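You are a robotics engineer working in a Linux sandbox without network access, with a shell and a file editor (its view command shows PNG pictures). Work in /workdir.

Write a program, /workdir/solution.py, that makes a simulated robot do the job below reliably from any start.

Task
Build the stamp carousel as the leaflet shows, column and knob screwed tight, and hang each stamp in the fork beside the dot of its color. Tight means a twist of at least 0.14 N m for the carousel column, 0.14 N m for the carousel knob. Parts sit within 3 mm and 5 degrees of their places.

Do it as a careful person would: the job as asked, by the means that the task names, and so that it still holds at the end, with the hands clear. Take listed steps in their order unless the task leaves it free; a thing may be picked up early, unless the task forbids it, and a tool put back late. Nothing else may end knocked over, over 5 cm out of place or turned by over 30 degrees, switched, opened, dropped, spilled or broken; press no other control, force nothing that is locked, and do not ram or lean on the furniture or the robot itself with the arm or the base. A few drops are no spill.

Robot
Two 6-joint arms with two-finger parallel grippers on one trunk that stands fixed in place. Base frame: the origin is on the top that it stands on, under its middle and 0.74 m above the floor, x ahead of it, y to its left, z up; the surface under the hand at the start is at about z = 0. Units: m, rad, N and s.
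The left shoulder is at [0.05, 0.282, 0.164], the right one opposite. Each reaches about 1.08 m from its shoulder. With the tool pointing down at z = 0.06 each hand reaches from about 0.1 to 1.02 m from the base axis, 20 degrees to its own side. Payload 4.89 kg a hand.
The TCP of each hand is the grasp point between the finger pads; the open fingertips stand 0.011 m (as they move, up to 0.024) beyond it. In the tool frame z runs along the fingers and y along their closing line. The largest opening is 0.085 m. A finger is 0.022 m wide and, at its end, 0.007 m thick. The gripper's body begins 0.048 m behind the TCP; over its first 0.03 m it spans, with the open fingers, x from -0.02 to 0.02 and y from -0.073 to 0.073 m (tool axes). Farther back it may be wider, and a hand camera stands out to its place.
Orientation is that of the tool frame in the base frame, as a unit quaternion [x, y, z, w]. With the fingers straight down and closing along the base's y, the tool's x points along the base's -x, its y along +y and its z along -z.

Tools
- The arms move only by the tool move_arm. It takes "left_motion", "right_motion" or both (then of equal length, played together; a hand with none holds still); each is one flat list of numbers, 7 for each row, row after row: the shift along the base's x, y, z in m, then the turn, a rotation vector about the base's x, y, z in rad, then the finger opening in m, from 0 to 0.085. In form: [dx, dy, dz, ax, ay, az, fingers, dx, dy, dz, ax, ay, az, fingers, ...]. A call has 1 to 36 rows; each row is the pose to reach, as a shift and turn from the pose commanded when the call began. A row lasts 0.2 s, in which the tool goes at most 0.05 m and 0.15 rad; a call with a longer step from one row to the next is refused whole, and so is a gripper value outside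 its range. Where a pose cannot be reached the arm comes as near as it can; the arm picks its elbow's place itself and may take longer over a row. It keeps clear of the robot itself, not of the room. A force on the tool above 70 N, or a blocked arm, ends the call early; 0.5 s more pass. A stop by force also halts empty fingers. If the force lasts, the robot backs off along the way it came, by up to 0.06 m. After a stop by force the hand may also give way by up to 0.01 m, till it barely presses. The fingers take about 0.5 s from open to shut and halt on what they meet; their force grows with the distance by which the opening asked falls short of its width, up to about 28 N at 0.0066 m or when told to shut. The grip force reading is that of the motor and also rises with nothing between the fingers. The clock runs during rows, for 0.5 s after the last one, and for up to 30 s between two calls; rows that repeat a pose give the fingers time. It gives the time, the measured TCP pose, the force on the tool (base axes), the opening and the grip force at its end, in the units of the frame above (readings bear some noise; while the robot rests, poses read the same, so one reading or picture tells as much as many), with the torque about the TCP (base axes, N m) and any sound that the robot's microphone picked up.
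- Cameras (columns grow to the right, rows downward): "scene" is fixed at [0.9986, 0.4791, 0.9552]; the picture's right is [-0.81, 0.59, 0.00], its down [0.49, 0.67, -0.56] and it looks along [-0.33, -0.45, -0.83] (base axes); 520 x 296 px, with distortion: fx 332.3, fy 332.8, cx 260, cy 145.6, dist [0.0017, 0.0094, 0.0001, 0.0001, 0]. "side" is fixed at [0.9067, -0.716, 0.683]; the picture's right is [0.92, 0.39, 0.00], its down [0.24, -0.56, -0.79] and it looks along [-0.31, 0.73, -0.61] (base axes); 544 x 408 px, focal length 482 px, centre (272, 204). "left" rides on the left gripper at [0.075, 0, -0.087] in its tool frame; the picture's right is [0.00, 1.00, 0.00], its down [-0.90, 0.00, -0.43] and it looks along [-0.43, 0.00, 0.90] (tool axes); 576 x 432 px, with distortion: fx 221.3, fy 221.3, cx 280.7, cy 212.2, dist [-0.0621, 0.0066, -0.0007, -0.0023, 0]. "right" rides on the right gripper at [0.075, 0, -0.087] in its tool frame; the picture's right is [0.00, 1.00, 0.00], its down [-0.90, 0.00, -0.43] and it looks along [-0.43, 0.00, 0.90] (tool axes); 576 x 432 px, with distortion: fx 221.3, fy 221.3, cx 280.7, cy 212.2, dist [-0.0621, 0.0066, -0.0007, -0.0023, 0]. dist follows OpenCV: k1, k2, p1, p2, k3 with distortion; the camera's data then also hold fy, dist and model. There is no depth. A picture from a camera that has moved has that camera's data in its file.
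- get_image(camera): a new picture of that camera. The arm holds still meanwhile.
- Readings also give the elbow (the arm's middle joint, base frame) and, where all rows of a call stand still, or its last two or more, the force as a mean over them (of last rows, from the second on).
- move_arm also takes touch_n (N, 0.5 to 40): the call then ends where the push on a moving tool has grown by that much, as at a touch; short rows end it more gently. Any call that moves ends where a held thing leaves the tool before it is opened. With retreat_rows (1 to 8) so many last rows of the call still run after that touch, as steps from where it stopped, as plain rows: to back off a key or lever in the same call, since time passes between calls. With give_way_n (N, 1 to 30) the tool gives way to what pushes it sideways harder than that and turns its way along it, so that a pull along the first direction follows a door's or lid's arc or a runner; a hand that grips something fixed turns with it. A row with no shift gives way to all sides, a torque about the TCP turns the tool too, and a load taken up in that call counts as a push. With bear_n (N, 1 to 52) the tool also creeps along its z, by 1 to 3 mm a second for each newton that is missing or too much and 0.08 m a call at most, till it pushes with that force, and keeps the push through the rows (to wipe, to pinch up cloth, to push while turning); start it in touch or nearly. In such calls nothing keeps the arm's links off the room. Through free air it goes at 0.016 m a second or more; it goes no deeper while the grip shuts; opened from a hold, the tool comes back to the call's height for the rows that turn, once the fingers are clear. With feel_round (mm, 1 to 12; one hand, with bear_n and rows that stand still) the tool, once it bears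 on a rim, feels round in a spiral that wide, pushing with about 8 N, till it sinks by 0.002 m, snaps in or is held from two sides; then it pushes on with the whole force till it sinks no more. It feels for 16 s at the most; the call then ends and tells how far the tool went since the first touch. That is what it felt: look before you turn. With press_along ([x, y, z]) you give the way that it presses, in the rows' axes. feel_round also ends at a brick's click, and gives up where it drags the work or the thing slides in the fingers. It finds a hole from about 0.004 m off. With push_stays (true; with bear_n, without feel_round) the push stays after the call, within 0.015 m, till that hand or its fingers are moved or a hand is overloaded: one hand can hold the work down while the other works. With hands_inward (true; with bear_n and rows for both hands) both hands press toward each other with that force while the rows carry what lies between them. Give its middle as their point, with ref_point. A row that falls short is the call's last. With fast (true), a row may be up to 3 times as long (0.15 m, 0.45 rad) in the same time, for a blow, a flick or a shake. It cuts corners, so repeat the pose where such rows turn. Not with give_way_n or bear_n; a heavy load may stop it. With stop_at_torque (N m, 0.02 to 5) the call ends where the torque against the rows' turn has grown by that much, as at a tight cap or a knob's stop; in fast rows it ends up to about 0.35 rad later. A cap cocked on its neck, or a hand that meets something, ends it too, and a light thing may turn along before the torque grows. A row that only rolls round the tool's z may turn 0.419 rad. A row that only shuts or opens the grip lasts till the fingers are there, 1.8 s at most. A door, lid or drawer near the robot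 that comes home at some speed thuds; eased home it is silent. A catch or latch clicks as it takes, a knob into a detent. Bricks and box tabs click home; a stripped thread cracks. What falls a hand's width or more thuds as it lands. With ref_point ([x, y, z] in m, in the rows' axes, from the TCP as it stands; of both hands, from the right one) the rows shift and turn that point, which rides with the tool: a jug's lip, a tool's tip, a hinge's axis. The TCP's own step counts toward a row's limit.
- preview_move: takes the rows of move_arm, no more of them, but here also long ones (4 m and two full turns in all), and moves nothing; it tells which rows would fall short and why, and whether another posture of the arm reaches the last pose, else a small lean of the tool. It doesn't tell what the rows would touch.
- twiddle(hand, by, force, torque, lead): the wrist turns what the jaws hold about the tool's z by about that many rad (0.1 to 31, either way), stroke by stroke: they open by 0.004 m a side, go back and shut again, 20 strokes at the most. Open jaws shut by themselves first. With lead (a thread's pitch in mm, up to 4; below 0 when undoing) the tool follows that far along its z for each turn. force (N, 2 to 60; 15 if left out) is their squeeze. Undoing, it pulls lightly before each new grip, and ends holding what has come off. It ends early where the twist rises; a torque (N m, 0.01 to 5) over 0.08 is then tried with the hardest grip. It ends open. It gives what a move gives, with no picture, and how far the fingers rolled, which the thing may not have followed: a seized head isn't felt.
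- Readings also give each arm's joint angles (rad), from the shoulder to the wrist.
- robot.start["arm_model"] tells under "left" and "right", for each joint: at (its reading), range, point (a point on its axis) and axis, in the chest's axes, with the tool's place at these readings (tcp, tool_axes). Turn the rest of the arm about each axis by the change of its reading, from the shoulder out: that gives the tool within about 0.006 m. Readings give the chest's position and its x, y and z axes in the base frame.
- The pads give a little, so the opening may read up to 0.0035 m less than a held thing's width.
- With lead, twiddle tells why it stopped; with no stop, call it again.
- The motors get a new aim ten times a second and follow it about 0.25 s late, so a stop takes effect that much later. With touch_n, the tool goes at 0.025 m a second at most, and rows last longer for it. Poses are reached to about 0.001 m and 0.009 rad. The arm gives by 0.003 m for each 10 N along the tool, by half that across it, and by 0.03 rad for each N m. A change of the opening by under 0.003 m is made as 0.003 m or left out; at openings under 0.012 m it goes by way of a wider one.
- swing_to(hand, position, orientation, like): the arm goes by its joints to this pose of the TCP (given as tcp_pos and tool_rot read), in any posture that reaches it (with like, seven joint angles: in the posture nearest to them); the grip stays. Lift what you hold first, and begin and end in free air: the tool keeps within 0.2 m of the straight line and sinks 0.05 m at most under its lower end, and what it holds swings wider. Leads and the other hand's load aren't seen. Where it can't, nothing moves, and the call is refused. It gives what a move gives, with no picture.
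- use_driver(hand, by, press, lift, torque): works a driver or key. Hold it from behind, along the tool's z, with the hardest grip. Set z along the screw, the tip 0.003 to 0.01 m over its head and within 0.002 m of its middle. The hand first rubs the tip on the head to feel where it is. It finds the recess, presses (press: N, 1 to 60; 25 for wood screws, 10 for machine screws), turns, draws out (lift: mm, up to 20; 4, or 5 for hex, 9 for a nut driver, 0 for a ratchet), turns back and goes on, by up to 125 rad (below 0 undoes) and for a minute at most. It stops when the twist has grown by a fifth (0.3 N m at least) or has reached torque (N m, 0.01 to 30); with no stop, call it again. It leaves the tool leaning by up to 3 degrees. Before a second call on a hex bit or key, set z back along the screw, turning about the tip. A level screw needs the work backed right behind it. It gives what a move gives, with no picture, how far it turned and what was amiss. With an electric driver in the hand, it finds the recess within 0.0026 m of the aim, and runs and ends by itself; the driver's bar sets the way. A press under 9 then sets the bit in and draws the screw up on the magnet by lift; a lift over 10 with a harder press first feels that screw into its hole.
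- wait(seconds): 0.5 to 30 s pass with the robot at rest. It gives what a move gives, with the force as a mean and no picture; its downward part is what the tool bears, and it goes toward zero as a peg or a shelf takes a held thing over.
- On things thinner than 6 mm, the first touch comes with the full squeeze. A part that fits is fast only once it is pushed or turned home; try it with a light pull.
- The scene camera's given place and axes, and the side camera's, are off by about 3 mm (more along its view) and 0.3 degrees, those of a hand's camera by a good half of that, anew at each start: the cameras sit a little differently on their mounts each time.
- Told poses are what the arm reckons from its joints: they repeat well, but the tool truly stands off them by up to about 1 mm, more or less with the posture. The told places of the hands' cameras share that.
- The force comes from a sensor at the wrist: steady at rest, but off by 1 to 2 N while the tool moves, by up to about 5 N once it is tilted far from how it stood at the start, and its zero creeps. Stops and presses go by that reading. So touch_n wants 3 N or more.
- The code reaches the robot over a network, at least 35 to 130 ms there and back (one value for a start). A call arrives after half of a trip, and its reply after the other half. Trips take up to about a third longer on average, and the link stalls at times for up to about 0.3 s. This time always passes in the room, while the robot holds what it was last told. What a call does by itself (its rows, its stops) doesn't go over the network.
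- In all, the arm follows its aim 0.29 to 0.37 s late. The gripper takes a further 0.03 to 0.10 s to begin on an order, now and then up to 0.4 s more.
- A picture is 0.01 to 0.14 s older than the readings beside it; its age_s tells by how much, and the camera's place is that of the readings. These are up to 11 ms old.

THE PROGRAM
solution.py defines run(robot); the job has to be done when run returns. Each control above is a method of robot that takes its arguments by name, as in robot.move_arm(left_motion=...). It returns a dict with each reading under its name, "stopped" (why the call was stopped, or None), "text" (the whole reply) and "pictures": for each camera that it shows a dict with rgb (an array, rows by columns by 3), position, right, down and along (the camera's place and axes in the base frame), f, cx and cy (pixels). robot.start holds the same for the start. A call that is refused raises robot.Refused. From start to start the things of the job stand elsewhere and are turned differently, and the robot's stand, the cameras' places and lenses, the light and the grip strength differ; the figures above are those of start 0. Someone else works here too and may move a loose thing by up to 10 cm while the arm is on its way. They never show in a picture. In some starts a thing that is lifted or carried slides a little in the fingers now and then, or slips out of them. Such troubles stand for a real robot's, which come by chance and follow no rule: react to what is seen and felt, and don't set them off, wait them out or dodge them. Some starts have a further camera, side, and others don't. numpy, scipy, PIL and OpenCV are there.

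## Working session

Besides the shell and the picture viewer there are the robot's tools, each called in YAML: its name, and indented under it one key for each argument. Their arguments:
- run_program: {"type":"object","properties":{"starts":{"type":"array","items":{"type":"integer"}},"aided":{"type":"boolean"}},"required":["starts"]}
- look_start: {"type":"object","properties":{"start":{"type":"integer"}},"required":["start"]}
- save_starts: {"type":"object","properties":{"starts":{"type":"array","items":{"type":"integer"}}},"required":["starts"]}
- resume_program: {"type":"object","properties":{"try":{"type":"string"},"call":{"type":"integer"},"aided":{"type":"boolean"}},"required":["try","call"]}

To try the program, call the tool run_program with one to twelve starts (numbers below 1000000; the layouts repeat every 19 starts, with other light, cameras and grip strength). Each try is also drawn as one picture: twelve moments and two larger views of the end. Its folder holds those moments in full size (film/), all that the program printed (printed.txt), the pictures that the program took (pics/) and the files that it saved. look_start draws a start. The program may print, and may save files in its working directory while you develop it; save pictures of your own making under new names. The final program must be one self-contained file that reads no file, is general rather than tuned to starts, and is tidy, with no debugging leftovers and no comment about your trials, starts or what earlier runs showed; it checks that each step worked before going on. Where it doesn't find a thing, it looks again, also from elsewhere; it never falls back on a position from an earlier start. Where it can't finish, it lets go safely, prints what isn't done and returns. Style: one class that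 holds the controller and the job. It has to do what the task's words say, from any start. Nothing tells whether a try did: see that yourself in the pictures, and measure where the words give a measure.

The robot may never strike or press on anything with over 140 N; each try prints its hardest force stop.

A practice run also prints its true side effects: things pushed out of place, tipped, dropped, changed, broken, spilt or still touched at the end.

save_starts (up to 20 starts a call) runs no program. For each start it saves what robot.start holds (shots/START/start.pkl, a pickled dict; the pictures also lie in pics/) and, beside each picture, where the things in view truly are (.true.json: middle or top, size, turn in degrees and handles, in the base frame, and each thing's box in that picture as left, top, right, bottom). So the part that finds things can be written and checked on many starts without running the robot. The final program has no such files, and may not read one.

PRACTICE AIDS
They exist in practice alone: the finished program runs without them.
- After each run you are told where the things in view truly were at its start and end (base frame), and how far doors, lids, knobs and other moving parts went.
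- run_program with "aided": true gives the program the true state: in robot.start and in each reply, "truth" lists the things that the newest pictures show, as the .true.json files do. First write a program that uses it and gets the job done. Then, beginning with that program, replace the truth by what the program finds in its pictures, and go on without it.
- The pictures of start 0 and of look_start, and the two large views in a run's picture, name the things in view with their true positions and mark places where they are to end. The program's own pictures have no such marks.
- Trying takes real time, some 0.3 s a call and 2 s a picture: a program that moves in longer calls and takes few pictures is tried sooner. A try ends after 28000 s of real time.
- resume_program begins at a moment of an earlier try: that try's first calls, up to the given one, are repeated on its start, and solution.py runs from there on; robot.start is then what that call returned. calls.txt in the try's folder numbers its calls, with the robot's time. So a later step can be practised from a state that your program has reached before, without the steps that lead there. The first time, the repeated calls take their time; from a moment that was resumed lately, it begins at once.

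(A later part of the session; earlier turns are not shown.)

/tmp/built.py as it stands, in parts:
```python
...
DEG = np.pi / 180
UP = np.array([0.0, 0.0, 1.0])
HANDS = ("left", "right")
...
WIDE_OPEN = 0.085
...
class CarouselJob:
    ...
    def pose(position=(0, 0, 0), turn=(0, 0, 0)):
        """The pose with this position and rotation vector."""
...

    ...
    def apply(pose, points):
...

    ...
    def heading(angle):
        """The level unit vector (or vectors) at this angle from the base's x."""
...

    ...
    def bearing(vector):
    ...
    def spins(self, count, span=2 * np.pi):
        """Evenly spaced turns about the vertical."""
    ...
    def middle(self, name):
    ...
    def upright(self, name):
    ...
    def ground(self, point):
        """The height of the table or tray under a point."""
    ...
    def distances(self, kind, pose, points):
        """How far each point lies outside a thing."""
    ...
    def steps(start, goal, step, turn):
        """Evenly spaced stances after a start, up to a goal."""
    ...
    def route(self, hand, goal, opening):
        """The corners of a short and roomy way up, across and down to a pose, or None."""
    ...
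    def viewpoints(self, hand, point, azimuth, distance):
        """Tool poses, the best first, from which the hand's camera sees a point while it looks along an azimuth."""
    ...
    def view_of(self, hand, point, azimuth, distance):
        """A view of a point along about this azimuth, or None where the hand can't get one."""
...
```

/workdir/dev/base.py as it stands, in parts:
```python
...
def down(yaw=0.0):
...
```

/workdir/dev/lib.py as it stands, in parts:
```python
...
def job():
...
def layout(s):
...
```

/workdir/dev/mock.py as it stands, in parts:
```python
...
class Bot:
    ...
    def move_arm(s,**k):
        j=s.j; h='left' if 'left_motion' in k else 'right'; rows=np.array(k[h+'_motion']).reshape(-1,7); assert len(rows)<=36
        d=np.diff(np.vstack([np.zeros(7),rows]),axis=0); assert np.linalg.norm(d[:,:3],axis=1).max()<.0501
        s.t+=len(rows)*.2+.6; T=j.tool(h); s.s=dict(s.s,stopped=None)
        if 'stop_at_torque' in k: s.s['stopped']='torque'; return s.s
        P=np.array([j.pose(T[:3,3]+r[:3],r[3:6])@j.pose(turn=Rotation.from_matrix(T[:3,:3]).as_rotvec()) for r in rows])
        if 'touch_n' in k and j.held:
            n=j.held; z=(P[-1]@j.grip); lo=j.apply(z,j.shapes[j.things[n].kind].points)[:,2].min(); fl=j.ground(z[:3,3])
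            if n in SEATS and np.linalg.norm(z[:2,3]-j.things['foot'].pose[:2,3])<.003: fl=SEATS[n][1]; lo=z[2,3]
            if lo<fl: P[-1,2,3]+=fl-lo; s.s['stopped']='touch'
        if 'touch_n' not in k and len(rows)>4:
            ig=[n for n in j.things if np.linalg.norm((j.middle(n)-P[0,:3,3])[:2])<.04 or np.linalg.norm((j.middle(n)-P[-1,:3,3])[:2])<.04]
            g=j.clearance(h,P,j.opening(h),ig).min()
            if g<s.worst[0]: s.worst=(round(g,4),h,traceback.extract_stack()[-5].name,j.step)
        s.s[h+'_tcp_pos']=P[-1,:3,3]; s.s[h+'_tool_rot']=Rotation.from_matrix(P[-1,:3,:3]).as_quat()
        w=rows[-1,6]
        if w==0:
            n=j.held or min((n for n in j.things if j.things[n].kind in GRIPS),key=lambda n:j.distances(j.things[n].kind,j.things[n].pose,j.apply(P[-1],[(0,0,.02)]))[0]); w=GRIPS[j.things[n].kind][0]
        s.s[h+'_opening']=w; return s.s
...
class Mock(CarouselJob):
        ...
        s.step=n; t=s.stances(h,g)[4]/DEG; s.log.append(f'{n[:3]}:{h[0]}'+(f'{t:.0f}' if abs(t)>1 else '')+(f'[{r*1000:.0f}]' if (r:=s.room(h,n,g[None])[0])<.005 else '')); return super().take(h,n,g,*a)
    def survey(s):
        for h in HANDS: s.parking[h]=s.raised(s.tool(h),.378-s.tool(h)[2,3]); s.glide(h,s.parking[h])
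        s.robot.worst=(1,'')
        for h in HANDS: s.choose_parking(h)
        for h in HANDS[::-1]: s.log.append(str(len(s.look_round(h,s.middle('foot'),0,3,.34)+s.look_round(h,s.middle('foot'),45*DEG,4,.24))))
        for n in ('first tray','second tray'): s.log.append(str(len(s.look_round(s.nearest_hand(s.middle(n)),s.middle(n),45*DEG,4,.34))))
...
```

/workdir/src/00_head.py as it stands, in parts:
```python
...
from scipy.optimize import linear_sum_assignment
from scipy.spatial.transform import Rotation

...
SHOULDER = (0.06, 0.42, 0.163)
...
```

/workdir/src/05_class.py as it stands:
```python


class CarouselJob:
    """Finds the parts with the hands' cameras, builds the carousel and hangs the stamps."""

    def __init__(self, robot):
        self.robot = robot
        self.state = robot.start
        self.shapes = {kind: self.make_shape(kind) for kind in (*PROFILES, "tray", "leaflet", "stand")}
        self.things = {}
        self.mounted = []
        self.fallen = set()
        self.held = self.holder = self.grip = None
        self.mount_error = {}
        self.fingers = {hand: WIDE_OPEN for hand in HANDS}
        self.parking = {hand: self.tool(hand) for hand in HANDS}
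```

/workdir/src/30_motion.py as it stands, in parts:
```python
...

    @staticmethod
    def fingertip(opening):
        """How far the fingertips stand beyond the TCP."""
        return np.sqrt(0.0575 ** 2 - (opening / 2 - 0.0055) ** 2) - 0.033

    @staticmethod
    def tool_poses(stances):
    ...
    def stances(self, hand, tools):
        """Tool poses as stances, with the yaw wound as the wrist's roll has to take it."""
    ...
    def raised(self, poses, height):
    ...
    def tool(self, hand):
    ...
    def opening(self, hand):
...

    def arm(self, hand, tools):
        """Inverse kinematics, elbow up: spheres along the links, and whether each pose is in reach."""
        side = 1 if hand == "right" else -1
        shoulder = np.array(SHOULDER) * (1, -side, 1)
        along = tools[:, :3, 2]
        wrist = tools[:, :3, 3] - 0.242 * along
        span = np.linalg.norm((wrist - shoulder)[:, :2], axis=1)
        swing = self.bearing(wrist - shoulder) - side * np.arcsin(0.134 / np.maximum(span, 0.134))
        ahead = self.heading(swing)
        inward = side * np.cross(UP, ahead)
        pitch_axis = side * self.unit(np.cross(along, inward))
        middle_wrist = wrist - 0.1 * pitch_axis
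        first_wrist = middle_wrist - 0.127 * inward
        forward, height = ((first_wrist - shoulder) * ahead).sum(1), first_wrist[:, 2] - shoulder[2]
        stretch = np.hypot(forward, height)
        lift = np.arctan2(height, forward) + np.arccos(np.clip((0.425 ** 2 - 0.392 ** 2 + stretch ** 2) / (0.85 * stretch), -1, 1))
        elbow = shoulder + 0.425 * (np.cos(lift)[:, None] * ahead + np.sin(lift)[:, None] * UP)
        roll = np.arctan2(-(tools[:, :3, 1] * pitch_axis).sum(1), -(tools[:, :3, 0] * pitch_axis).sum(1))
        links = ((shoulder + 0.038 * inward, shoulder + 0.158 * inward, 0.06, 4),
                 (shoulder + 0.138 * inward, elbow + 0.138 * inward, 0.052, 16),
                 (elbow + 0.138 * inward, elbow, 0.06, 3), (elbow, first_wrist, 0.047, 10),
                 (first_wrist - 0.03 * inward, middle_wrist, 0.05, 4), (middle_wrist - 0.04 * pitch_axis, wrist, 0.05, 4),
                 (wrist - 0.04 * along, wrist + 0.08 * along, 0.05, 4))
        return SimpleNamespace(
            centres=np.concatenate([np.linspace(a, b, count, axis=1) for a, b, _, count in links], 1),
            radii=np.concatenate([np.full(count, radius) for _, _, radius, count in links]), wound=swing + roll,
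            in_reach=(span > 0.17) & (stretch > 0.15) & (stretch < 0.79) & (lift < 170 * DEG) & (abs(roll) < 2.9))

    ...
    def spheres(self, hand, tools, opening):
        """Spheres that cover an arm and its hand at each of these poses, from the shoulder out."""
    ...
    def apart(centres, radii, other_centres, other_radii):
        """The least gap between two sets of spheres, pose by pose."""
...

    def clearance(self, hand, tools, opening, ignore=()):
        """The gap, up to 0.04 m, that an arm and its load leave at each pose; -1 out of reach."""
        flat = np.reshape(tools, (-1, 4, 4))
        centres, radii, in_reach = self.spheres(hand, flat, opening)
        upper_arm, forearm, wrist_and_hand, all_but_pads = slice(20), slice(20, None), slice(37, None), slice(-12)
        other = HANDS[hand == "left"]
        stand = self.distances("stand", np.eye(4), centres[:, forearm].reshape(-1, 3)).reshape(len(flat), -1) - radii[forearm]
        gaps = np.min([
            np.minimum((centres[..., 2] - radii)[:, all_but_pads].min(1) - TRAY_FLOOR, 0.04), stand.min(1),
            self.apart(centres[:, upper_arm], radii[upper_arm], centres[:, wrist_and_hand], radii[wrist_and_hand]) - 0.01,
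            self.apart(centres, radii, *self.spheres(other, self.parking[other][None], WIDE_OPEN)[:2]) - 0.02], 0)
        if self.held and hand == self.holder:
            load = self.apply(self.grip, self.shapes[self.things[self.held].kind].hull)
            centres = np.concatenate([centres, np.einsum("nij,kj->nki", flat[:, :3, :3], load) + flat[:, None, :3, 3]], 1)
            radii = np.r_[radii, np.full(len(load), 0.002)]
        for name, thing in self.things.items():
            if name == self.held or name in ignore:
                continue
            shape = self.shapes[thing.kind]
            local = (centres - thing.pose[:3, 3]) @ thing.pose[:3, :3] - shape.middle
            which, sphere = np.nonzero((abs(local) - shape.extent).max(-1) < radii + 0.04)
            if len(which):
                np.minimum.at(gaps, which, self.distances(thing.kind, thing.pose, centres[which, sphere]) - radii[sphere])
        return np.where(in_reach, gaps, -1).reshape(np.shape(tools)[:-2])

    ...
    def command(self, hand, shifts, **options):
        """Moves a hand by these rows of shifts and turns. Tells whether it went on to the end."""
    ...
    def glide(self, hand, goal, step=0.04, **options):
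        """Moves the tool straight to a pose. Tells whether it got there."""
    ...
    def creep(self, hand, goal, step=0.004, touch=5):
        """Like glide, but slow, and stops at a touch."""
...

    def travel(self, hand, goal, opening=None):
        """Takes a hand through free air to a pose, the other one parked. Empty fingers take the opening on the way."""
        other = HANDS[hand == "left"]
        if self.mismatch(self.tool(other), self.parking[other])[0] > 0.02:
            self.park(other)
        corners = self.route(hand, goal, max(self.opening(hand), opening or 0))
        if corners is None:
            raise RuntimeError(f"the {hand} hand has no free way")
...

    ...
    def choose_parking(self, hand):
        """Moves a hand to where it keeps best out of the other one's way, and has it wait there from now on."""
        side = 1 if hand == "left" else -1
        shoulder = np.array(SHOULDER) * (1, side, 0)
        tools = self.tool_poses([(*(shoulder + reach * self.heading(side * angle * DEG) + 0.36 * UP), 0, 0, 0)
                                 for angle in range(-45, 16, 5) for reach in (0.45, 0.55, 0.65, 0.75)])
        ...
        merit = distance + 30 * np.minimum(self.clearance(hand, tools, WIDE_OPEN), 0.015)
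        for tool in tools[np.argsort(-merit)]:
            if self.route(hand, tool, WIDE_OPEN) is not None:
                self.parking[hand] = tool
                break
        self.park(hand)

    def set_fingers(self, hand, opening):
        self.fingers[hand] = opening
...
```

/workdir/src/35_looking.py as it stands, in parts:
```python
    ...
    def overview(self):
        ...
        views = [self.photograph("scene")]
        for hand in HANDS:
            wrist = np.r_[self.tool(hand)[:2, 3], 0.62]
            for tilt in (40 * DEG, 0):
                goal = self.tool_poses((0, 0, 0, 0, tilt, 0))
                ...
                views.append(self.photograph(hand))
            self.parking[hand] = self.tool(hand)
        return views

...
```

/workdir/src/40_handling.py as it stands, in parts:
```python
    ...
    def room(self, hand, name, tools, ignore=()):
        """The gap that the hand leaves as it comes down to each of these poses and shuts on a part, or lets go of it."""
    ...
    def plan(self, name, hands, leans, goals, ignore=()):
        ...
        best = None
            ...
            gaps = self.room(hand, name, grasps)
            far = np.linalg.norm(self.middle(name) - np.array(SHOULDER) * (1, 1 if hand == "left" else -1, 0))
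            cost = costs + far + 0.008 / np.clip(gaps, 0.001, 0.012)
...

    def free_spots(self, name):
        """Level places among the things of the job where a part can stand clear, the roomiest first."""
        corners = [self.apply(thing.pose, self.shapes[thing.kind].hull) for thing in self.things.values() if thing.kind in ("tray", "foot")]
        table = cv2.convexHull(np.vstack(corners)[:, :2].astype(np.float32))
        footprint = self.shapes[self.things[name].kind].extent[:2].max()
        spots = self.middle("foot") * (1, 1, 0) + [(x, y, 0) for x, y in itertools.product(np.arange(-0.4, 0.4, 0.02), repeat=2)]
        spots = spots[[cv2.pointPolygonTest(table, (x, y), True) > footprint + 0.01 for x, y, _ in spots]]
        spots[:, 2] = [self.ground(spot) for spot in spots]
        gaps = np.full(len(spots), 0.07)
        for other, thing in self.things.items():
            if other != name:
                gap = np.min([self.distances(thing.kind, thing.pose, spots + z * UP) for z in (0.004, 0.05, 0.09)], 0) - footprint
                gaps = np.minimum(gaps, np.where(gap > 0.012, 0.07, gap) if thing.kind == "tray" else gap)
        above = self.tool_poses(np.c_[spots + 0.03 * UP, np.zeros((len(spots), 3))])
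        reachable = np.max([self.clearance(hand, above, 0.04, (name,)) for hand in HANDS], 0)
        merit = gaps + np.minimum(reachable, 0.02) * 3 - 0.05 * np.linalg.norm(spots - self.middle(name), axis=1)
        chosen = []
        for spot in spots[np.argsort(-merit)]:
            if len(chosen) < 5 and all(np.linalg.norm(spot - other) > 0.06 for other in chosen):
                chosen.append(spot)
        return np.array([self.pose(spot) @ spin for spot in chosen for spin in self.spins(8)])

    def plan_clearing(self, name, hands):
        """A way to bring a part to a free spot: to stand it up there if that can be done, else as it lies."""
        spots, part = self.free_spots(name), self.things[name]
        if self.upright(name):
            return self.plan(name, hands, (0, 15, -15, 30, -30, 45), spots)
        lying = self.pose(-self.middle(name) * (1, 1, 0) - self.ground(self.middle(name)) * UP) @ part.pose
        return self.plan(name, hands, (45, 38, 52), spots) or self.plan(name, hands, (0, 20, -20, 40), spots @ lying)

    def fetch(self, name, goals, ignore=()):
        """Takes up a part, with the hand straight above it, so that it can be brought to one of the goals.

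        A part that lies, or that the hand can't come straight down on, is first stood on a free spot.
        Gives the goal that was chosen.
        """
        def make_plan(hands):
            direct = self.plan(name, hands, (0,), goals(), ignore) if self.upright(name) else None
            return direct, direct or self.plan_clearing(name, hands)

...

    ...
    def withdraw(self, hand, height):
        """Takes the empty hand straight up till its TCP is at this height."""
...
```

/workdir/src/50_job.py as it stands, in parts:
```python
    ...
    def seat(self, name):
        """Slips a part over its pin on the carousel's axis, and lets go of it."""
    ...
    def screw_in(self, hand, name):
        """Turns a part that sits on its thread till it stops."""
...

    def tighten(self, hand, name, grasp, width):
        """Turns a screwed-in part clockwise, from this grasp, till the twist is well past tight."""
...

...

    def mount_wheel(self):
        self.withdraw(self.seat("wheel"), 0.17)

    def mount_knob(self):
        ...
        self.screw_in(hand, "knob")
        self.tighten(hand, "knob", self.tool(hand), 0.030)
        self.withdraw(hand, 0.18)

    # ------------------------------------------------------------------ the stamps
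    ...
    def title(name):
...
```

```bash
cd /workdir/dev && sed -i 's/s.worst=(round(g,4)/s.worst=(round(float(g),3)/' mock.py && (python mock.py 1 2 3 5 6 7 8 9 10 > /tmp/a.txt 2>&1 & sleep 1; python mock.py 11 12 13 14 15 16 17 18 > /tmp/b.txt 2>&1; wait); cat /tmp/a.txt /tmp/b.txt | cut -c1-250
```

```text
1 7 7 4 4 col:l38 col:l whe:r kno:l red:l yel:l whi:l pur:l blu:r gre:r ora:l bla:l | worst (0.005, 'left', 'take', 'black') t=1217 cpu=8
2 7 7 4 4 col:l whe:r kno:l[3] red:l yel:l whi:l pur:l blu:r-15 blu:r gre:r ora:l bla:l | worst (0.002, 'left', 'take', 'knob') t=1224 cpu=8
Setback: the column can't be taken.
Setback: the column can't be taken.
Setback: the column can't be taken.
Setback: the column can't be taken.
Not done: mount_column
3 7 7 4 4 col:r20 col:l col:l col:l col:l col:l col:l col:l col:l col:l col:l col:l col:l col:l col:l col:l col:l col:l col:l col:l col:l col:l col:l col:l | worst (0.008, 'left', 'take', 'column') t=1457 cpu=23
5 7 7 4 4 col:l col:r45 col:r whe:r kno:l red:l yel:l whi:l pur:l blu:r gre:r ora:l bla:l | worst (0.001, 'left', 'take', 'column') t=1281 cpu=8
Setback: the column can't be taken.
Setback: the column can't be taken.
Setback: the column can't be taken.
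Setback: the column can't be taken.
Not done: mount_column
6 7 7 4 4 col:l col:l col:l col:l col:l col:l col:l col:l col:l col:l col:l col:l col:l col:l col:l col:l col:l col:l col:l col:l col:l col:l col:l col:l | worst (0.003, 'left', 'take', 'column') t=1328 cpu=43
7 7 7 4 4 col:l38[2] col:l whe:r kno:l[3] red:l yel:l whi:l pur:l blu:r gre:r ora:l bla:l | worst (-0.001, 'left', 'take', 'black') t=1225 cpu=7
8 7 7 4 4 col:l whe:r kno:l red:l yel:l whi:l pur:l blu:r gre:r ora:l bla:l | worst (0.003, 'left', 'take', 'black') t=1161 cpu=6
9 7 7 4 4 col:l38 col:r whe:r kno:l red:l yel:l[4] whi:l pur:l blu:r gre:r ora:l bla:l | worst (0.005, 'left', 'take', 'column') t=1216 cpu=7
Traceback (most recent call last):
  File "/workdir/dev/mock.py", line 54, in <module>
    j.work(); print(L,' '.join(j.log),'| worst',b.worst,f't={b.t:.0f} cpu={time.time()-t0:.0f}',flush=True)
    ~~~~~~^^
  File "/tmp/built.py", line 1286, in work
    if not self.persevere(*step):
           ~~~~~~~~~~~~~~^^^^^^^
  File "/tmp/built.py", line 1276, in persevere
    step(*arguments)
    ~~~~^^^^^^^^^^^^
  File "/tmp/built.py", line 1228, in hang
    self.fetch(colour, lambda: self.hanging(colour)[None], ("wheel",))
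    ~~~~~~~~~~^^^^^^^^^^^^^^^^^^^^^^^^^^^^^^^^^^^^^^^^^^^^^^^^^^^^^^^^
  File "/tmp/built.py", line 1034, in fetch
    self.locate(hand, name)
    ~~~~~~~~~~~^^^^^^^^^^^^
  File "/tmp/built.py", line 841, in locate
    self.seek(name)
    ~~~~~~~~~^^^^^^
  File "/tmp/built.py", line 857, in seek
    found = views and self.search(name, self.things[name].kind, views, place, 0.22)
                      ~~~~~~~~~~~^^^^^^^^^^^^^^^^^^^^^^^^^^^^^^^^^^^^^^^^^^^^^^^^^^
  File "/tmp/built.py", line 501, in search
    for guess in self.candidates(name, kind, self.rests(name, kind), views, centre, reach, count):
                 ~~~~~~~~~~~~~~~^^^^^^^^^^^^^^^^^^^^^^^^^^^^^^^^^^^^^^^^^^^^^^^^^^^^^^^^^^^^^^^^^
  File "/tmp/built.py", line 437, in candidates
    maps[level] = self.edge_map(name, views, grid, level * 0.004, cell)
                  ~~~~~~~~~~~~~^^^^^^^^^^^^^^^^^^^^^^^^^^^^^^^^^^^^^^^^
  File "/tmp/built.py", line 408, in edge_map
    pixels, depth = self.project(view, points)
                    ~~~~~~~~~~~~^^^^^^^^^^^^^^
  File "/tmp/built.py", line 298, in project
    local = (points - view.camera[:3, 3]) @ view.camera[:3, :3]
                      ^^^^^^^^^^^
AttributeError: 'int' object has no attribute 'camera'
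Traceback (most recent call last):
  File "/workdir/dev/mock.py", line 54, in <module>
    j.work(); print(L,' '.join(j.log),'| worst',b.worst,f't={b.t:.0f} cpu={time.time()-t0:.0f}',flush=True)
    ~~~~~~^^
  File "/tmp/built.py", line 1286, in work
    if not self.persevere(*step):
           ~~~~~~~~~~~~~~^^^^^^^
  File "/tmp/built.py", line 1276, in persevere
    step(*arguments)
    ~~~~^^^^^^^^^^^^
  File "/tmp/built.py", line 1186, in mount_column
    hand = self.seat("column")
  File "/tmp/built.py", line 1128, in seat
    goal = self.fetch(name, lambda: self.on_axis(slipped) @ self.spins(8), ("foot", *self.mounted))
  File "/tmp/built.py", line 1034, in fetch
    self.locate(hand, name)
    ~~~~~~~~~~~^^^^^^^^^^^^
  File "/tmp/built.py", line 841, in locate
    self.seek(name)
    ~~~~~~~~~^^^^^^
  File "/tmp/built.py", line 857, in seek
    found = views and self.search(name, self.things[name].kind, views, place, 0.22)
                      ~~~~~~~~~~~^^^^^^^^^^^^^^^^^^^^^^^^^^^^^^^^^^^^^^^^^^^^^^^^^^
  File "/tmp/built.py", line 501, in search
    for guess in self.candidates(name, kind, self.rests(name, kind), views, centre, reach, count):
                 ~~~~~~~~~~~~~~~^^^^^^^^^^^^^^^^^^^^^^^^^^^^^^^^^^^^^^^^^^^^^^^^^^^^^^^^^^^^^^^^^
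  File "/tmp/built.py", line 437, in candidates
    maps[level] = self.edge_map(name, views, grid, level * 0.004, cell)
                  ~~~~~~~~~~~~~^^^^^^^^^^^^^^^^^^^^^^^^^^^^^^^^^^^^^^^^
  File "/tmp/built.py", line 408, in edge_map
    pixels, depth = self.project(view, points)
                    ~~~~~~~~~~~~^^^^^^^^^^^^^^
  File "/tmp/built.py", line 298, in project
    local = (points - view.camera[:3, 3]) @ view.camera[:3, :3]
                      ^^^^^^^^^^^
AttributeError: 'int' object has no attribute 'camera'
```

```bash
cd /workdir && python - <<'E'
s=open('src/40_handling.py').read()
a=s.index('    def free_spots'); b=s.index('    def fetch')
s=s[:a]+'''    def free_spots(self, name):
        """Poses of a part stood clear of all else, on the level among the things of the job."""
        corners = [self.apply(thing.pose, self.shapes[thing.kind].hull) for thing in self.things.values() if thing.kind in ("tray", "foot")]
        table = cv2.convexHull(np.vstack(corners)[:, :2].astype(np.float32))
        shape = self.shapes[self.things[name].kind]
        footprint = shape.extent[:2].max() if self.upright(name) else shape.radius
        spots = self.middle("foot") * (1, 1, 0) + [(x, y, 0) for x, y in itertools.product(np.arange(-0.4, 0.4, 0.015), repeat=2)]
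        spots = spots[[cv2.pointPolygonTest(table, (x, y), True) > footprint for x, y, _ in spots]]
        spots[:, 2] = [self.ground(spot) for spot in spots]
        gaps = np.full(len(spots), 0.06)
        for other, thing in self.things.items():
            if other != name:
                gap = np.min([self.distances(thing.kind, thing.pose, spots + z * UP) for z in (0.004, 0.05, 0.09)], 0) - footprint
                gaps = np.minimum(gaps, np.where(gap > 0.01, 0.06, gap) if thing.kind == "tray" else gap)
        above = self.tool_poses(np.c_[spots + 0.03 * UP, np.zeros((len(spots), 3))])
        reachable = np.max([self.clearance(hand, above, 0.04, (name,)) for hand in HANDS], 0)
        merit = gaps + np.minimum(reachable, 0.02) * 3 - 0.05 * np.linalg.norm(spots - self.middle(name), axis=1)
        chosen = []
        for index in np.argsort(-merit):
            if len(chosen) < 6 and gaps[index] > 0.005 and all(np.linalg.norm(spots[index] - other) > 0.05 for other in chosen):
                chosen.append(spots[index])
        if not chosen:
            raise RuntimeError(f"there is no free spot for the {self.title(name)}")
        return np.array([self.pose(spot) @ spin for spot in chosen for spin in self.spins(8)])

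    def plan_clearing(self, name, hands):
        """A way to stand a part on a free spot, or else to lay it there so that it can be stood up next."""
        spots, part = self.free_spots(name), self.things[name]
        if self.upright(name):
            return self.plan(name, hands, (0, 15, -15, 30, -30, 45), spots)
        plan = self.plan(name, hands, (45, 38, 52), spots)
        if plan:
            return plan
        lying = spots @ self.pose(-self.middle(name) * (1, 1, 0) - self.ground(self.middle(name)) * UP)
        following = lying[:, None] @ self.grasps(name, (45,))[0]
        gaps = np.max([self.room(hand, name, following).max(1) for hand in HANDS], 0)
        return self.plan(name, hands, (0, 20, -20, 40), lying[gaps >= min(gaps.max(), 0.008)] @ part.pose)

'''+s[b:]
open('src/40_handling.py','w').write(s)
s=open('src/30_motion.py').read()
s=s.replace("(abs(roll) < 2.9))","(abs(roll) < 2.97))")
open('src/30_motion.py','w').write(s)
s=open('src/50_job.py').read()
a=s.index('    def tighten'); b=s.index('    def mount_wheel')
s=s[:a]+'''    def tighten(self, hand, name, width, height, lean):
        """Takes a screwed-in part where it is so wide, down to this height, and turns it till it is well past tight."""
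        axis = self.pose(self.things[name].pose[:3, 3])
        grasp = self.tool_poses((0, 0, 0, 0, lean, 0))
        grasp[:3, 3] = height * UP - self.apply(grasp, (-0.011 * np.sign(lean), 0, self.fingertip(width)))
        grasps = axis @ self.spins(36) @ grasp
        gaps = self.room(hand, name, grasps, ("foot", *self.mounted))
        gaps = np.min([np.roll(gaps, ahead) for ahead in range(6)], 0)
        winding = abs(self.stances(hand, grasps)[:, 3] - self.stances(hand, self.tool(hand))[3])
        grasp = grasps[np.argmax(np.minimum(gaps, 0.02) - 0.001 * winding)]
        self.withdraw(hand, 0.16)
        self.travel(hand, self.raised(grasp, 0.16 - grasp[2, 3]), width + 0.014)
        for torque in (0.23, 0.23, 0.2, 0.18):
            if not self.creep(hand, grasp):
                break
            self.set_fingers(hand, 0)
            turns = np.outer(np.arange(1, 21), (0, 0, 0, 0, 0, -2 * DEG))
            centre = (axis - self.tool(hand))[:3, 3] * (1, 1, 0)
            stopped = not self.command(hand, turns, ref_point=centre.tolist(), stop_at_torque=torque)
            self.set_fingers(hand, width + 0.014)
            if stopped:
                return self.withdraw(hand, 0.17)
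        raise RuntimeError(f"the {name} doesn't get tight")

    def mount_column(self):
        hand = self.seat("column")
        self.screw_in(hand, "column")
        self.tighten(hand, "column", 0.028, 0.0025, -32 * DEG)

'''+s[b:]
s=s.replace('''        self.tighten(hand, "knob", self.tool(hand), 0.030)
        self.withdraw(hand, 0.18)
''','''        self.tighten(hand, "knob", 0.030, 0.003, 0)
''')
open('src/50_job.py','w').write(s)
E
cd dev; cat >> mock.py <<'E'
E
python - <<'E'
s=open('mock.py').read()
s=s.replace("    def survey(s):","""    def view_of(s,h,p,a,d):
        v=super().view_of(h,p,a,d)
        if v is None: s.log.append(f'NOVIEW({h},{len(s.viewpoints(h,p,a,d))},{s.clearance(h,s.tool(h),.085):.3f})')
        return v
    def seek(s,n): raise RuntimeError('seek')
    def survey(s):""")
open('mock.py','w').write(s)
E
(python mock.py 3 6 10 12 13 > /tmp/a.txt 2>&1 & sleep 1; python mock.py 11 14 15 16 17 18 > /tmp/b.txt 2>&1; wait); cat /tmp/a.txt /tmp/b.txt | cut -c1-250 | uniq
```

```text
Setback: the left hand has no free way.
Not done: mount_knob
Traceback (most recent call last):
  File "/workdir/dev/mock.py", line 59, in <module>
    j.work(); print(L,' '.join(j.log),'| worst',b.worst,f't={b.t:.0f} cpu={time.time()-t0:.0f}',flush=True)
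    ~~~~~~^^
  File "/tmp/built.py", line 1289, in work
    self.park(hand)
    ~~~~~~~~~^^^^^^
  File "/tmp/built.py", line 771, in park
    self.travel(hand, self.parking[hand], WIDE_OPEN)
    ~~~~~~~~~~~^^^^^^^^^^^^^^^^^^^^^^^^^^^^^^^^^^^^^
  File "/tmp/built.py", line 763, in travel
    raise RuntimeError(f"the {hand} hand has no free way")
RuntimeError: the left hand has no free way
11 7 7 4 4 col:l-20 col:r45 col:r whe:r kno:l red:l yel:l whi:l pur:l blu:r gre:r ora:l bla:l | worst (-0.008, 'left', 'take', 'column') t=1269 cpu=10
Setback: seek.
Not done: mount_column
14 7 7 4 4 NOVIEW(right,50,0.040) NOVIEW(right,57,0.040) NOVIEW(right,50,0.040) NOVIEW(right,57,0.040) NOVIEW(right,50,0.040) NOVIEW(right,57,0.040) NOVIEW(right,50,0.040) NOVIEW(right,57,0.040) | worst (0.017, 'left', 'view_of', '') t=231 cpu=20
15 7 7 4 4 col:l20 col:l52 col:l whe:r kno:l red:l yel:l whi:l pur:l blu:r gre:r ora:l bla:l | worst (0.003, 'left', 'take', 'black') t=1279 cpu=10
Setback: seek.
Not done: hang yellow
16 7 7 4 4 col:l col:l col:r45 col:r whe:r kno:l15 kno:l red:l[4] NOVIEW(right,28,0.040) NOVIEW(right,16,0.040) NOVIEW(right,28,0.040) NOVIEW(right,16,0.040) NOVIEW(right,28,0.040) NOVIEW(right,16,0.040) NOVIEW(right,28,0.040) NOVIEW(right,16,0.040) 
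17 7 7 4 4 col:l-20[5] col:l45 col:l whe:r kno:l red:l yel:l whi:l pur:l blu:r gre:r ora:l bla:l | worst (0.004, 'left', 'take', 'black') t=1285 cpu=9
Setback: the left hand has no free way.
Not done: mount_column
Traceback (most recent call last):
  File "/workdir/dev/mock.py", line 59, in <module>
    j.work(); print(L,' '.join(j.log),'| worst',b.worst,f't={b.t:.0f} cpu={time.time()-t0:.0f}',flush=True)
    ~~~~~~^^
  File "/tmp/built.py", line 1289, in work
    self.park(hand)
    ~~~~~~~~~^^^^^^
  File "/tmp/built.py", line 771, in park
    self.travel(hand, self.parking[hand], WIDE_OPEN)
    ~~~~~~~~~~~^^^^^^^^^^^^^^^^^^^^^^^^^^^^^^^^^^^^^
  File "/tmp/built.py", line 763, in travel
    raise RuntimeError(f"the {hand} hand has no free way")
RuntimeError: the left hand has no free way
```

```bash
cd /workdir/dev; python - <<'E'
s=open('mock.py').read()
s=s.replace("    def survey(s):","""    def route(s,h,g,o):
        r=super().route(h,g,o)
        if r is None and os.environ.get('V'):
            a,b=s.stances(h,[s.tool(h),g]); print('noroute',h,s.step,a.round(2),b.round(2),s.clearance(h,np.array([s.tool(h),g]),o).round(3))
            for rise in (0,.15):
                c=np.array([a,a,b,b]); c[1:3,2]=max(a[2],b[2])+rise; w=s.tool_poses(np.vstack([s.steps(p,q,.04,.3) for p,q in zip(c,c[1:])]))
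                print((s.clearance(h,w,o)*1000).astype(int),(s.clearance(h,w,o,('leaflet',))*1000).astype(int).min())
            raise SystemExit
        return r
    def survey(s):""")
open('mock.py','w').write(s)
E
for L in 3 18 14 16 10; do V=1 python mock.py $L 2>&1 | tail -5 | cut -c1-200; done
```

```text
  40  40  30  10 -12 -38 -40 -21   7  35  33  30  27] -40
[   40    40    40    40    40    40    40    40    40    40    40    40
    40    40    40    40    40    40    40    40    40 -1000 -1000 -1000
 -1000 -1000 -1000 -1000 -1000 -1000   -40   -35    -8    25    33    30
    27] -1000
    40    40    40    40    40    40    40    40    40    40    40    40
    40] -1000
[   40    40    40 -1000 -1000 -1000 -1000 -1000 -1000 -1000 -1000 -1000
 -1000 -1000    40    40    40    40    40    40    40    40    40    40
    40    40    40    40    40    40    40] -1000
    40    40    40    40    40    29 -1000 -1000 -1000 -1000    -8     8
    20    31    40] -1000
[   40    40    40    40    40    40    40    40    40    40    40    40
    40    40    40    40 -1000 -1000 -1000 -1000 -1000 -1000 -1000 -1000
 -1000 -1000 -1000 -1000   -15     0    18    31    40] -1000
    40    40    40    40    40    40    40 -1000 -1000 -1000 -1000 -1000
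 -1000 -1000 -1000     1    23] -1000
[   40    40    40    40    40    40    40    40    40    40    40    40
    40    40    40    40    40 -1000 -1000 -1000 -1000 -1000 -1000 -1000
 -1000 -1000 -1000 -1000 -1000 -1000 -1000 -1000 -1000 -1000     1    23] -1000
    40    40    40    40    40    40 -1000 -1000 -1000 -1000    38    40
    38] -1000
[   40    40    40    40    40    40    40    40    40    40    40    40
    40    40    40    40    40 -1000 -1000 -1000 -1000 -1000 -1000 -1000
 -1000 -1000 -1000 -1000 -1000    39    40    38] -1000
```

```bash
cd /workdir && python - <<'E'
s=open('src/30_motion.py').read()
a=s.index('    def route('); b=s.index('    def travel')
s=s[:a]+'''    def leg_cost(self, hand, start, end, opening, least):
        """What a straight leg costs on top of its length: for passing close by things, and for going across low down."""
        tools = self.tool_poses(self.steps(start, end, 0.012, 0.1))
        gaps = self.clearance(hand, tools, opening)
        lowest = tools[:, 2, 3] - (0.07 if self.held and hand == self.holder else 0.02)
        skimming = np.linalg.norm((end - start)[:2]) * np.maximum(0.13 - lowest, 0).mean()
        return np.maximum(0.02 - gaps, 0).sum() + 100 * skimming if gaps.min() > least else np.inf

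    def route(self, hand, goal, opening):
        """The corners of a short and roomy way to a pose, or None."""
        start, end = self.stances(hand, [self.tool(hand), goal])
        least = np.clip(self.clearance(hand, np.array([self.tool(hand), goal]), opening).min() - 0.003, -0.03, 0.004)
        corners = [stance + np.r_[rise * UP, 0, 0, 0] for rise in (0, 0.04, 0.08, 0.13, 0.2) for stance in (start, end)]
        shoulder = self.shoulder(hand)[:2]
        for share, inward, height in itertools.product((0, 0.5, 1), (0, 0.25, 0.45, -0.2), (0.24, 0.4)):
            between = start + share * (end - start)
            corners.append(np.r_[between[:2] + inward * (shoulder - between[:2]), height, np.clip(between[3], -2, 2), 0, 0])
        corners = np.array(corners)
        spans = abs(corners[:, None] - corners)
        costs = np.linalg.norm(spans[..., :3], axis=-1) + 0.1 * spans[..., 3:].sum(-1) + 0.05
        blocked = 2 + np.flatnonzero(self.clearance(hand, self.tool_poses(corners[2:]), opening) <= least)
        costs[blocked], checked = np.inf, set()
        while True:
            _, before = dijkstra(costs, indices=0, return_predecessors=True)
            way = [1]
            while way[0] > 0:
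                way.insert(0, before[way[0]])
            if way[0] < 0:
                return None
            fresh = set(zip(way, way[1:])) - checked
            if not fresh:
                return self.tool_poses(corners[way[1:]])
            for a, b in fresh:
                costs[a, b] += self.leg_cost(hand, corners[a], corners[b], opening, least)
            checked |= fresh

'''+s[b:]
s=s.replace('''    def arm(self, hand, tools):''','''    @staticmethod
    def shoulder(hand):
        return np.array(SHOULDER) * (1, 1 if hand == "left" else -1, 1)

    def arm(self, hand, tools):''')
s=s.replace("shoulder = np.array(SHOULDER) * (1, -side, 1)","shoulder = self.shoulder(hand)").replace("shoulder = np.array(SHOULDER) * (1, side, 0)","shoulder = self.shoulder(hand) * (1, 1, 0)")
open('src/30_motion.py','w').write(s)
s=open('src/40_handling.py').read()
s=s.replace('np.array(SHOULDER) * (1, 1 if hand == "left" else -1, 0))','self.shoulder(hand))')
open('src/40_handling.py','w').write(s)
s=open('src/00_head.py').read()
s=s.replace("from scipy.spatial","from scipy.sparse.csgraph import dijkstra\nfrom scipy.spatial")
open('src/00_head.py','w').write(s)
E
cd dev; (python mock.py 3 6 10 12 13 0 > /tmp/a.txt 2>&1 & sleep 1; python mock.py 11 14 15 16 17 18 > /tmp/b.txt 2>&1; wait); cat /tmp/a.txt /tmp/b.txt | cut -c1-250 | uniq
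```

```text
3 7 7 4 4 col:r20 col:r45 col:r whe:r kno:l-15 kno:r red:l yel:l30[4] yel:l whi:l pur:l-30 pur:l blu:r gre:r ora:l[2] bla:l15 bla:l | worst (-0.001, 'left', 'take', 'black') t=1440 cpu=21
Setback: the column can't be taken.
Not done: mount_column
6 7 7 4 4 col:l col:l col:l col:l col:l col:l col:l col:l col:l col:l col:l col:l col:l col:l col:l col:l col:l col:l col:l col:l col:l col:l col:l col:l | worst (0.003, 'left', 'take', 'column') t=1249 cpu=56
10 7 7 4 4 col:l38[4] col:l whe:r kno:l red:l yel:l whi:l pur:l blu:r gre:l ora:l bla:l | worst (-0.0, 'left', 'take', 'black') t=1163 cpu=11
12 7 7 4 4 col:r38 col:r whe:r kno:l red:l yel:l whi:l pur:l blu:r gre:r ora:l bla:l | worst (0.002, 'right', 'take', 'column') t=1158 cpu=10
Setback: there is no free spot for the wheel.
Not done: mount_wheel
13 7 7 4 4 col:l52 col:l | worst (0.008, 'left', 'take', 'column') t=435 cpu=6
0 7 7 4 4 col:l45 col:r whe:r kno:l red:l yel:l whi:l pur:l[3] blu:r gre:r ora:l bla:l | worst (0.003, 'left', 'take', 'yellow') t=1156 cpu=10
11 7 7 4 4 col:l-20 col:r45 col:r whe:r kno:l red:l yel:l whi:l pur:l blu:r gre:r ora:l bla:l | worst (-0.008, 'left', 'take', 'column') t=1201 cpu=13
Setback: the purple stamp can't be taken.
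Not done: hang purple
14 7 7 4 4 col:r38 col:r whe:r kno:r-30 kno:r red:r-30 red:r yel:r45[5] yel:r whi:l bla:r15 ora:r15 ora:l ora:l ora:l ora:l ora:l ora:l ora:l ora:l ora:l ora:l ora:l ora:l ora:l ora:l ora:l ora:l ora:l ora:l ora:l ora:l ora:l ora:l | worst (0.002, 'r
15 7 7 4 4 col:l20 col:l52 col:l whe:r kno:l red:l yel:l whi:l pur:l blu:r gre:r ora:l bla:l | worst (0.003, 'left', 'take', 'black') t=1215 cpu=13
16 7 7 4 4 col:l col:l col:r45 col:r whe:r kno:l15 kno:l red:l[4] yel:r45 yel:l whi:l pur:l30 pur:l blu:r gre:r ora:r15 ora:r bla:r30 bla:l | worst (0.002, 'left', 'take', 'purple') t=1542 cpu=30
17 7 7 4 4 col:l-20[5] col:l45 col:l whe:r kno:l red:l yel:l whi:l pur:l blu:r gre:r ora:l bla:l | worst (0.004, 'left', 'take', 'black') t=1218 cpu=14
18 7 7 4 4 col:l col:r45 col:l whe:r kno:l red:l yel:l whi:l pur:l blu:r gre:r ora:l bla:l | worst (0.003, 'left', 'take', 'purple') t=1220 cpu=16
```

```bash
cd /workdir/dev; python - <<'E'
s=open('mock.py').read()
s=s.replace("    def survey(s):","""    def plan(s,n,hands,leans,goals,ignore=()):
        r=super().plan(n,hands,leans,goals,ignore)
        if os.environ.get('P')==n:
            G,_=s.grasps(n,leans); inv=np.linalg.inv(s.things[n].pose)
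            print(n,leans,s.middle(n).round(3),round(s.bearing(s.things[n].pose[:3,2])/DEG),r and (r.hand,r.goal[:2,3].round(2)),[(h,round(s.room(h,n,G).max(),3),round(s.room(h,n,G,('leaflet',)).max(),3),round(s.room(h,n,goals[:,None]@inv@G[::3],ignore).max(),3)) for h in hands])
            s.cnt=getattr(s,'cnt',0)+1
            if s.cnt>int(os.environ.get('N',5)): raise SystemExit
        return r
    def survey(s):""")
open('mock.py','w').write(s)
E
P=column python mock.py 6 | sed 's/np.float64//g'; P=wheel N=0 python mock.py 13| sed 's/np.float64//g'; P=purple N=1 python mock.py 14| sed 's/np.float64//g'; python - <<'E'
from lib import *
print({n:(t['centre'][:2],t['yaw']) for n,t in layout(14).items()})
E
```

```text
column (0,) [0.487 0.294 0.014] 27 None [('left', (0.007), (0.007), (-0.035)), ('right', (0.007), (0.007), (-0.009))]
column (45, 38, 52) [0.487 0.294 0.014] 27 None [('left', (-0.002), (0.015), (0.022)), ('right', (-0.03), (0.015), (0.026))]
column (0, 20, -20, 40) [0.487 0.294 0.014] 27 ('left', array([0.6 , 0.09])) [('left', (0.007), (0.013), (0.031)), ('right', (0.009), (0.013), (0.031))]
column (45, 38, 52) [0.487 0.294 0.014] 27 None [('left', (-0.002), (0.015), (0.022)), ('right', (-0.03), (0.015), (0.026))]
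column (0, 20, -20, 40) [0.487 0.294 0.014] 27 ('left', array([0.6 , 0.09])) [('left', (0.007), (0.013), (0.031)), ('right', (0.009), (0.013), (0.031))]
column (45, 38, 52) [0.642 0.11  0.011] 27 None [('left', (0.024), (0.024), (0.022)), ('right', (-1.0), (-1.0), (0.027))]
wheel (0,) [ 0.567 -0.196  0.014] 0 None [('left', (-0.038), (-0.038), (0.04)), ('right', (-0.021), (0.027), (0.04))]
purple (0,) [0.591 0.473 0.034] 0 None [('left', (-0.045), (0.04), (0.04)), ('right', (-1.0), (-1.0), (0.04))]
purple (0, 15, -15, 30, -30, 45) [0.591 0.473 0.034] 0 None [('left', (-0.025), (0.04), (0.04)), ('right', (-0.048), (-0.048), (0.04))]
{'foot': ([0.486, 0.041], -31.0), 'wheel': ([0.515, -0.235], 107.0), 'red': ([0.57, 0.36], -68.0), 'blue': ([0.646, -0.312], 75.0), 'yellow': ([0.63, 0.393], -88.0), 'green': ([0.654, -0.167], 102.0), 'white': ([0.565, 0.225], 84.0), 'orange': ([0.645, 0.225], 100.0), 'purple': ([0.591, 0.473], 43.0), 'black': ([0.645, 0.3], 92.0), 'column': ([0.508, 0.321], -48.0), 'knob': ([0.428, 0.456], -130.0), 'stamp tray': ([0.55, 0.3], 90.0), 'wheel tray': ([0.55, -0.236], 87.0), 'leaflet': ([0.233, 0.128], 102.0)}
```

```bash
cd /workdir && python - <<'E'
s=open('src/40_handling.py').read()
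s=s.replace('''        following = lying[:, None] @ self.grasps(name, (45,))[0]
''','''        grasps, _ = self.grasps(name, (45,))
        following = lying[:, None] @ grasps[grasps[:, :3, 2] @ part.pose[:3, 2] < 0]
''')
open('src/40_handling.py','w').write(s)
s=open('src/30_motion.py').read()
a=s.index('        tools = self.tool_poses([(*(shoulder + reach'); b=s.index('        for tool in tools[np.argsort(-merit)]')
s=s[:a]+'''        tools = self.tool_poses([(*(shoulder + reach * self.heading(side * angle * DEG) + height * UP), 0, 0, 0)
                                 for angle in range(-45, 16, 5) for reach in (0.3, 0.4, 0.5, 0.6, 0.7) for height in (0.36, 0.55)])
        centres, radii, _ = self.spheres(hand, tools, WIDE_OPEN)
        places = [self.middle(name) for name, thing in self.things.items() if thing.kind in ("foot", "tray")]
        busy = np.array([place + height * UP for place in places for height in (0.2, 0.3, 0.4)])
        distance = self.apart(centres, radii, busy[None], 0)
        merit = distance - 0.2 * tools[:, 2, 3] + 30 * np.minimum(self.clearance(hand, tools, WIDE_OPEN), 0.012)
'''+s[b:]
open('src/30_motion.py','w').write(s)
E
cd dev; sed -i 's/for h in HANDS: s.choose_parking(h)/for h in HANDS: s.choose_parking(h); s.log.append(",".join("%.0f"%(x*100) for x in s.parking[h][:3,3]))/' mock.py; (python mock.py 3 6 13 0 > /tmp/a.txt 2>&1 & sleep 1; python mock.py 14 16 2 > /tmp/b.txt 2>&1; wait); cat /tmp/a.txt /tmp/b.txt | cut -c1-280 | uniq
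```

```text
3 27,21,55 64,-58,36 7 7 4 4 col:r20 col:r45 col:r whe:r kno:l-15 kno:r red:l yel:l30[4] yel:l whi:l pur:l-30 pur:l blu:r gre:r ora:l[2] bla:l15 bla:l | worst (-0.001, 'left', 'take', 'black') t=1425 cpu=21
6 27,21,55 64,-58,36 7 7 4 4 col:l col:r45 col:r whe:r kno:l45 kno:r red:l yel:l[2] whi:l pur:l15 pur:l blu:r gre:r ora:l bla:l | worst (0.002, 'left', 'take', 'knob') t=1333 cpu=19
13 51,21,36 33,-29,55 7 7 4 4 col:l52 col:l whe:l kno:l-15 kno:l red:l yel:l whi:l pur:l30 pur:l blu:l gre:l ora:l bla:l | worst (0.003, 'left', 'take', 'black') t=1225 cpu=18
0 27,21,55 64,-58,36 7 7 4 4 col:l45 col:r whe:r kno:l red:l yel:l whi:l pur:l[3] blu:r gre:r ora:l bla:l | worst (0.003, 'left', 'take', 'yellow') t=1162 cpu=13
Setback: the right hand has no free way.
Not done: mount_knob
14 27,21,55 35,-50,55 7 7 4 4 col:r38 col:r whe:r kno:r-30 kno:r-30 kno:r-30 kno:r-30 | worst (0.016, 'right', 'take', 'column') t=598 cpu=17
16 27,21,55 35,-50,55 7 7 4 4 col:r-20 col:l38 col:r whe:r kno:l15 kno:l red:l[4] yel:r45 yel:l whi:l pur:l-30 pur:l blu:r gre:r ora:r15 ora:r bla:r30 bla:l | worst (0.002, 'left', 'take', 'purple') t=1498 cpu=27
2 64,58,36 27,-21,55 7 7 4 4 col:l whe:r kno:l[3] red:l yel:l whi:l pur:l blu:r-15 blu:r gre:r ora:l bla:l | worst (0.002, 'left', 'take', 'knob') t=1179 cpu=13
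```

```bash
cd /workdir && python - <<'E'
s=open('src/30_motion.py').read()
a=s.index('    def travel('); b=s.index('    def set_fingers')
s=s[:a]+'''    def follow(self, hand, goal, opening):
        """Takes a hand through free air to a pose, if there is a way. Empty fingers then take the opening."""
        corners = self.route(hand, goal, max(self.opening(hand), opening or 0))
        if corners is None:
            return False
        for corner in corners:
            if not self.glide(hand, corner, 0.03 if self.held else 0.04):
                raise RuntimeError(f"the {hand} hand was held up on its way")
        if opening and abs(self.opening(hand) - opening) > 0.003:
            self.set_fingers(hand, opening)
        return True

    def park(self, hand, others):
        """Takes a hand to where it is out of the way of the other one, which is to pass these tool poses."""
        side = 1 if hand == "left" else -1
        tools = self.tool_poses([(*(self.shoulder(hand) * (1, 1, 0) + reach * self.heading(side * angle * DEG) + height * UP), 0, 0, 0)
                                 for angle in range(-45, 31, 5) for reach in (0.3, 0.4, 0.5, 0.6, 0.7) for height in (0.36, 0.55)])
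        distance = np.minimum(self.between_arms(hand, tools, others), 0.2)
        merit = distance + 0.05 * side * tools[:, 1, 3] - 0.2 * tools[:, 2, 3] + 30 * np.minimum(self.clearance(hand, tools, WIDE_OPEN), 0.012)
        if any(self.follow(hand, tool, WIDE_OPEN) for tool in tools[np.argsort(-merit)[:8]]):
            self.parked.add(hand)

    def make_way(self, hand, goal):
        """Has the other hand parked, well clear of this one's way to a pose and on down."""
        other = HANDS[hand == "left"]
        way = self.tool_poses(self.steps(*self.stances(hand, [self.tool(hand), goal]), 0.15, 1))
        way = np.concatenate([way, [self.raised(goal, -0.1), self.raised(goal, 0.1)]])
        if other not in self.parked or self.between_arms(other, self.tool(other)[None], way)[0] < 0.05:
            self.park(other, way)
        self.parked.discard(hand)

    def travel(self, hand, goal, opening=None):
        self.make_way(hand, goal)
        if not self.follow(hand, goal, opening):
            raise RuntimeError(f"the {hand} hand has no free way")

'''+s[b:]
s=s.replace('''        other = HANDS[hand == "left"]
        stand =''','''        stand =''').replace(''' - 0.01,
            self.apart(centres, radii, *self.spheres(other, self.parking[other][None], WIDE_OPEN)[:2]) - 0.02], 0)''',''' - 0.01], 0)''')
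s=s.replace('''    def clearance(self, hand''','''    def between_arms(self, hand, tools, others):
        """The gap between an arm, at each of these tool poses, and the other arm at all of those."""
        centres, radii, _ = self.spheres(HANDS[hand == "left"], others, WIDE_OPEN)
        return self.apart(*self.spheres(hand, tools, WIDE_OPEN)[:2], centres.reshape(1, -1, 3), np.tile(radii, len(others)))

    def clearance(self, hand''')
s=s.replace('''        gaps = self.clearance(hand, tools, opening)
        lowest''','''        other = self.tool(HANDS[hand == "left"])[None]
        gaps = np.minimum(self.clearance(hand, tools, opening), self.between_arms(hand, tools, other) - 0.015)
        lowest''')
open('src/30_motion.py','w').write(s)
s=open('src/05_class.py').read()
s=s.replace("self.parking = {hand: self.tool(hand) for hand in HANDS}","self.parked = set()")
open('src/05_class.py','w').write(s)
s=open('src/35_looking.py').read()
s=s.replace('''            if self.route(hand, tool, WIDE_OPEN) is not None:
                self.travel(hand, tool, WIDE_OPEN)
''','''            self.make_way(hand, tool)
            if self.follow(hand, tool, WIDE_OPEN):
''').replace("            self.parking[hand] = self.tool(hand)\n","").replace('''        for hand in HANDS:
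            self.choose_parking(hand)
''','')
open('src/35_looking.py','w').write(s)
s=open('src/50_job.py').read()
s=s.replace('''        for hand in HANDS:
            self.park(hand)
''','''        for hand, other in (HANDS, HANDS[::-1]):
            if hand not in self.parked:
                self.park(hand, self.tool(other)[None])
''')
open('src/50_job.py','w').write(s)
s=open('dev/mock.py').read()
s=s.replace("s.parking[h]=s.raised(s.tool(h),.378-s.tool(h)[2,3]); s.glide(h,s.parking[h])","s.glide(h,s.raised(s.tool(h),.378-s.tool(h)[2,3]))")
s='\n'.join(l for l in s.split('\n') if 'choose_parking' not in l)
s=s.replace("    def survey(s):","""    def park(s,h,o):
        super().park(h,o); s.log.append('P'+h[0] if h in s.parked else 'NOPARK')
    def survey(s):""")
open('dev/mock.py','w').write(s)
E
cd dev; (python mock.py 3 6 13 0 > /tmp/a.txt 2>&1 & sleep 1; python mock.py 14 16 2 > /tmp/b.txt 2>&1; wait); cat /tmp/a.txt /tmp/b.txt | cut -c1-330 | uniq
```

```text
3 Pl 7 Pr 7 4 Pl 4 Pr Pl Pl col:r20 Pl col:r45 col:r whe:r Pr kno:l-15 Pl kno:r Pr red:l yel:l30[4] yel:l whi:l pur:l-30 pur:l Pl blu:r gre:r Pr ora:l[2] bla:l15 bla:l Pl | worst (-0.001, 'left', 'take', 'black') t=1426 cpu=21
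6 Pl 7 Pr 7 4 Pl 4 Pr col:l Pl col:r45 col:r whe:r Pr kno:l45 Pl kno:r Pr red:l yel:l[2] whi:l pur:l15 pur:l Pl blu:r gre:r Pr ora:l bla:l Pl | worst (0.002, 'left', 'take', 'knob') t=1337 cpu=17
Setback: the right hand has no free way.
Not done: hang purple
13 Pl 7 Pr 7 4 Pl 4 Pr col:l52 col:l whe:l Pl Pl Pl Pl Pl Pl Pl kno:r Pl Pr red:l yel:l whi:l Pr Pr Pl Pl Pl Pl NOVIEW(right,101,0.040) Pl Pl pur:r Pl Pl Pl Pl Pl Pl Pl NOVIEW(right,101,0.028) pur:r Pl Pl Pl Pl Pl Pl Pl NOVIEW(right,101,0.028) pur:r Pl Pl Pl Pl Pl Pl Pl NOVIEW(right,101,0.028) pur:r Pl NOPARK | worst (0.007, 'le
0 Pl 7 Pr 7 4 Pl 4 Pr col:l45 Pl col:r whe:r Pr kno:l red:l yel:l whi:l pur:l[3] Pl blu:r gre:r Pr ora:l bla:l Pl | worst (0.003, 'left', 'take', 'yellow') t=1156 cpu=16
Setback: the right hand has no free way.
Not done: mount_knob
14 Pl 7 Pr 7 4 Pl 4 Pr Pl col:r38 col:r whe:r Pr Pl kno:r-30 Pr Pl Pl kno:r-30 Pr Pl kno:r-30 Pr Pl Pl kno:r-30 Pr | worst (0.015, 'left', '<genexpr>', '') t=609 cpu=18
16 Pl 7 Pr 7 4 Pl 4 Pr Pl Pl col:r-20 Pr col:l38 Pl col:r whe:r Pr kno:l15 kno:l red:l[4] Pl yel:r45 Pr yel:l whi:l pur:l-30 pur:l Pl blu:r gre:r Pl ora:r15 ora:r bla:r30 Pr bla:l Pl | worst (0.002, 'left', 'take', 'purple') t=1492 cpu=25
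2 Pl 7 Pr 7 4 Pl 4 Pr col:l Pl whe:r Pr kno:l[3] red:l yel:l whi:l pur:l Pl blu:r-15 blu:r gre:r Pr ora:l bla:l Pl | worst (0.002, 'left', 'take', 'knob') t=1179 cpu=17
```

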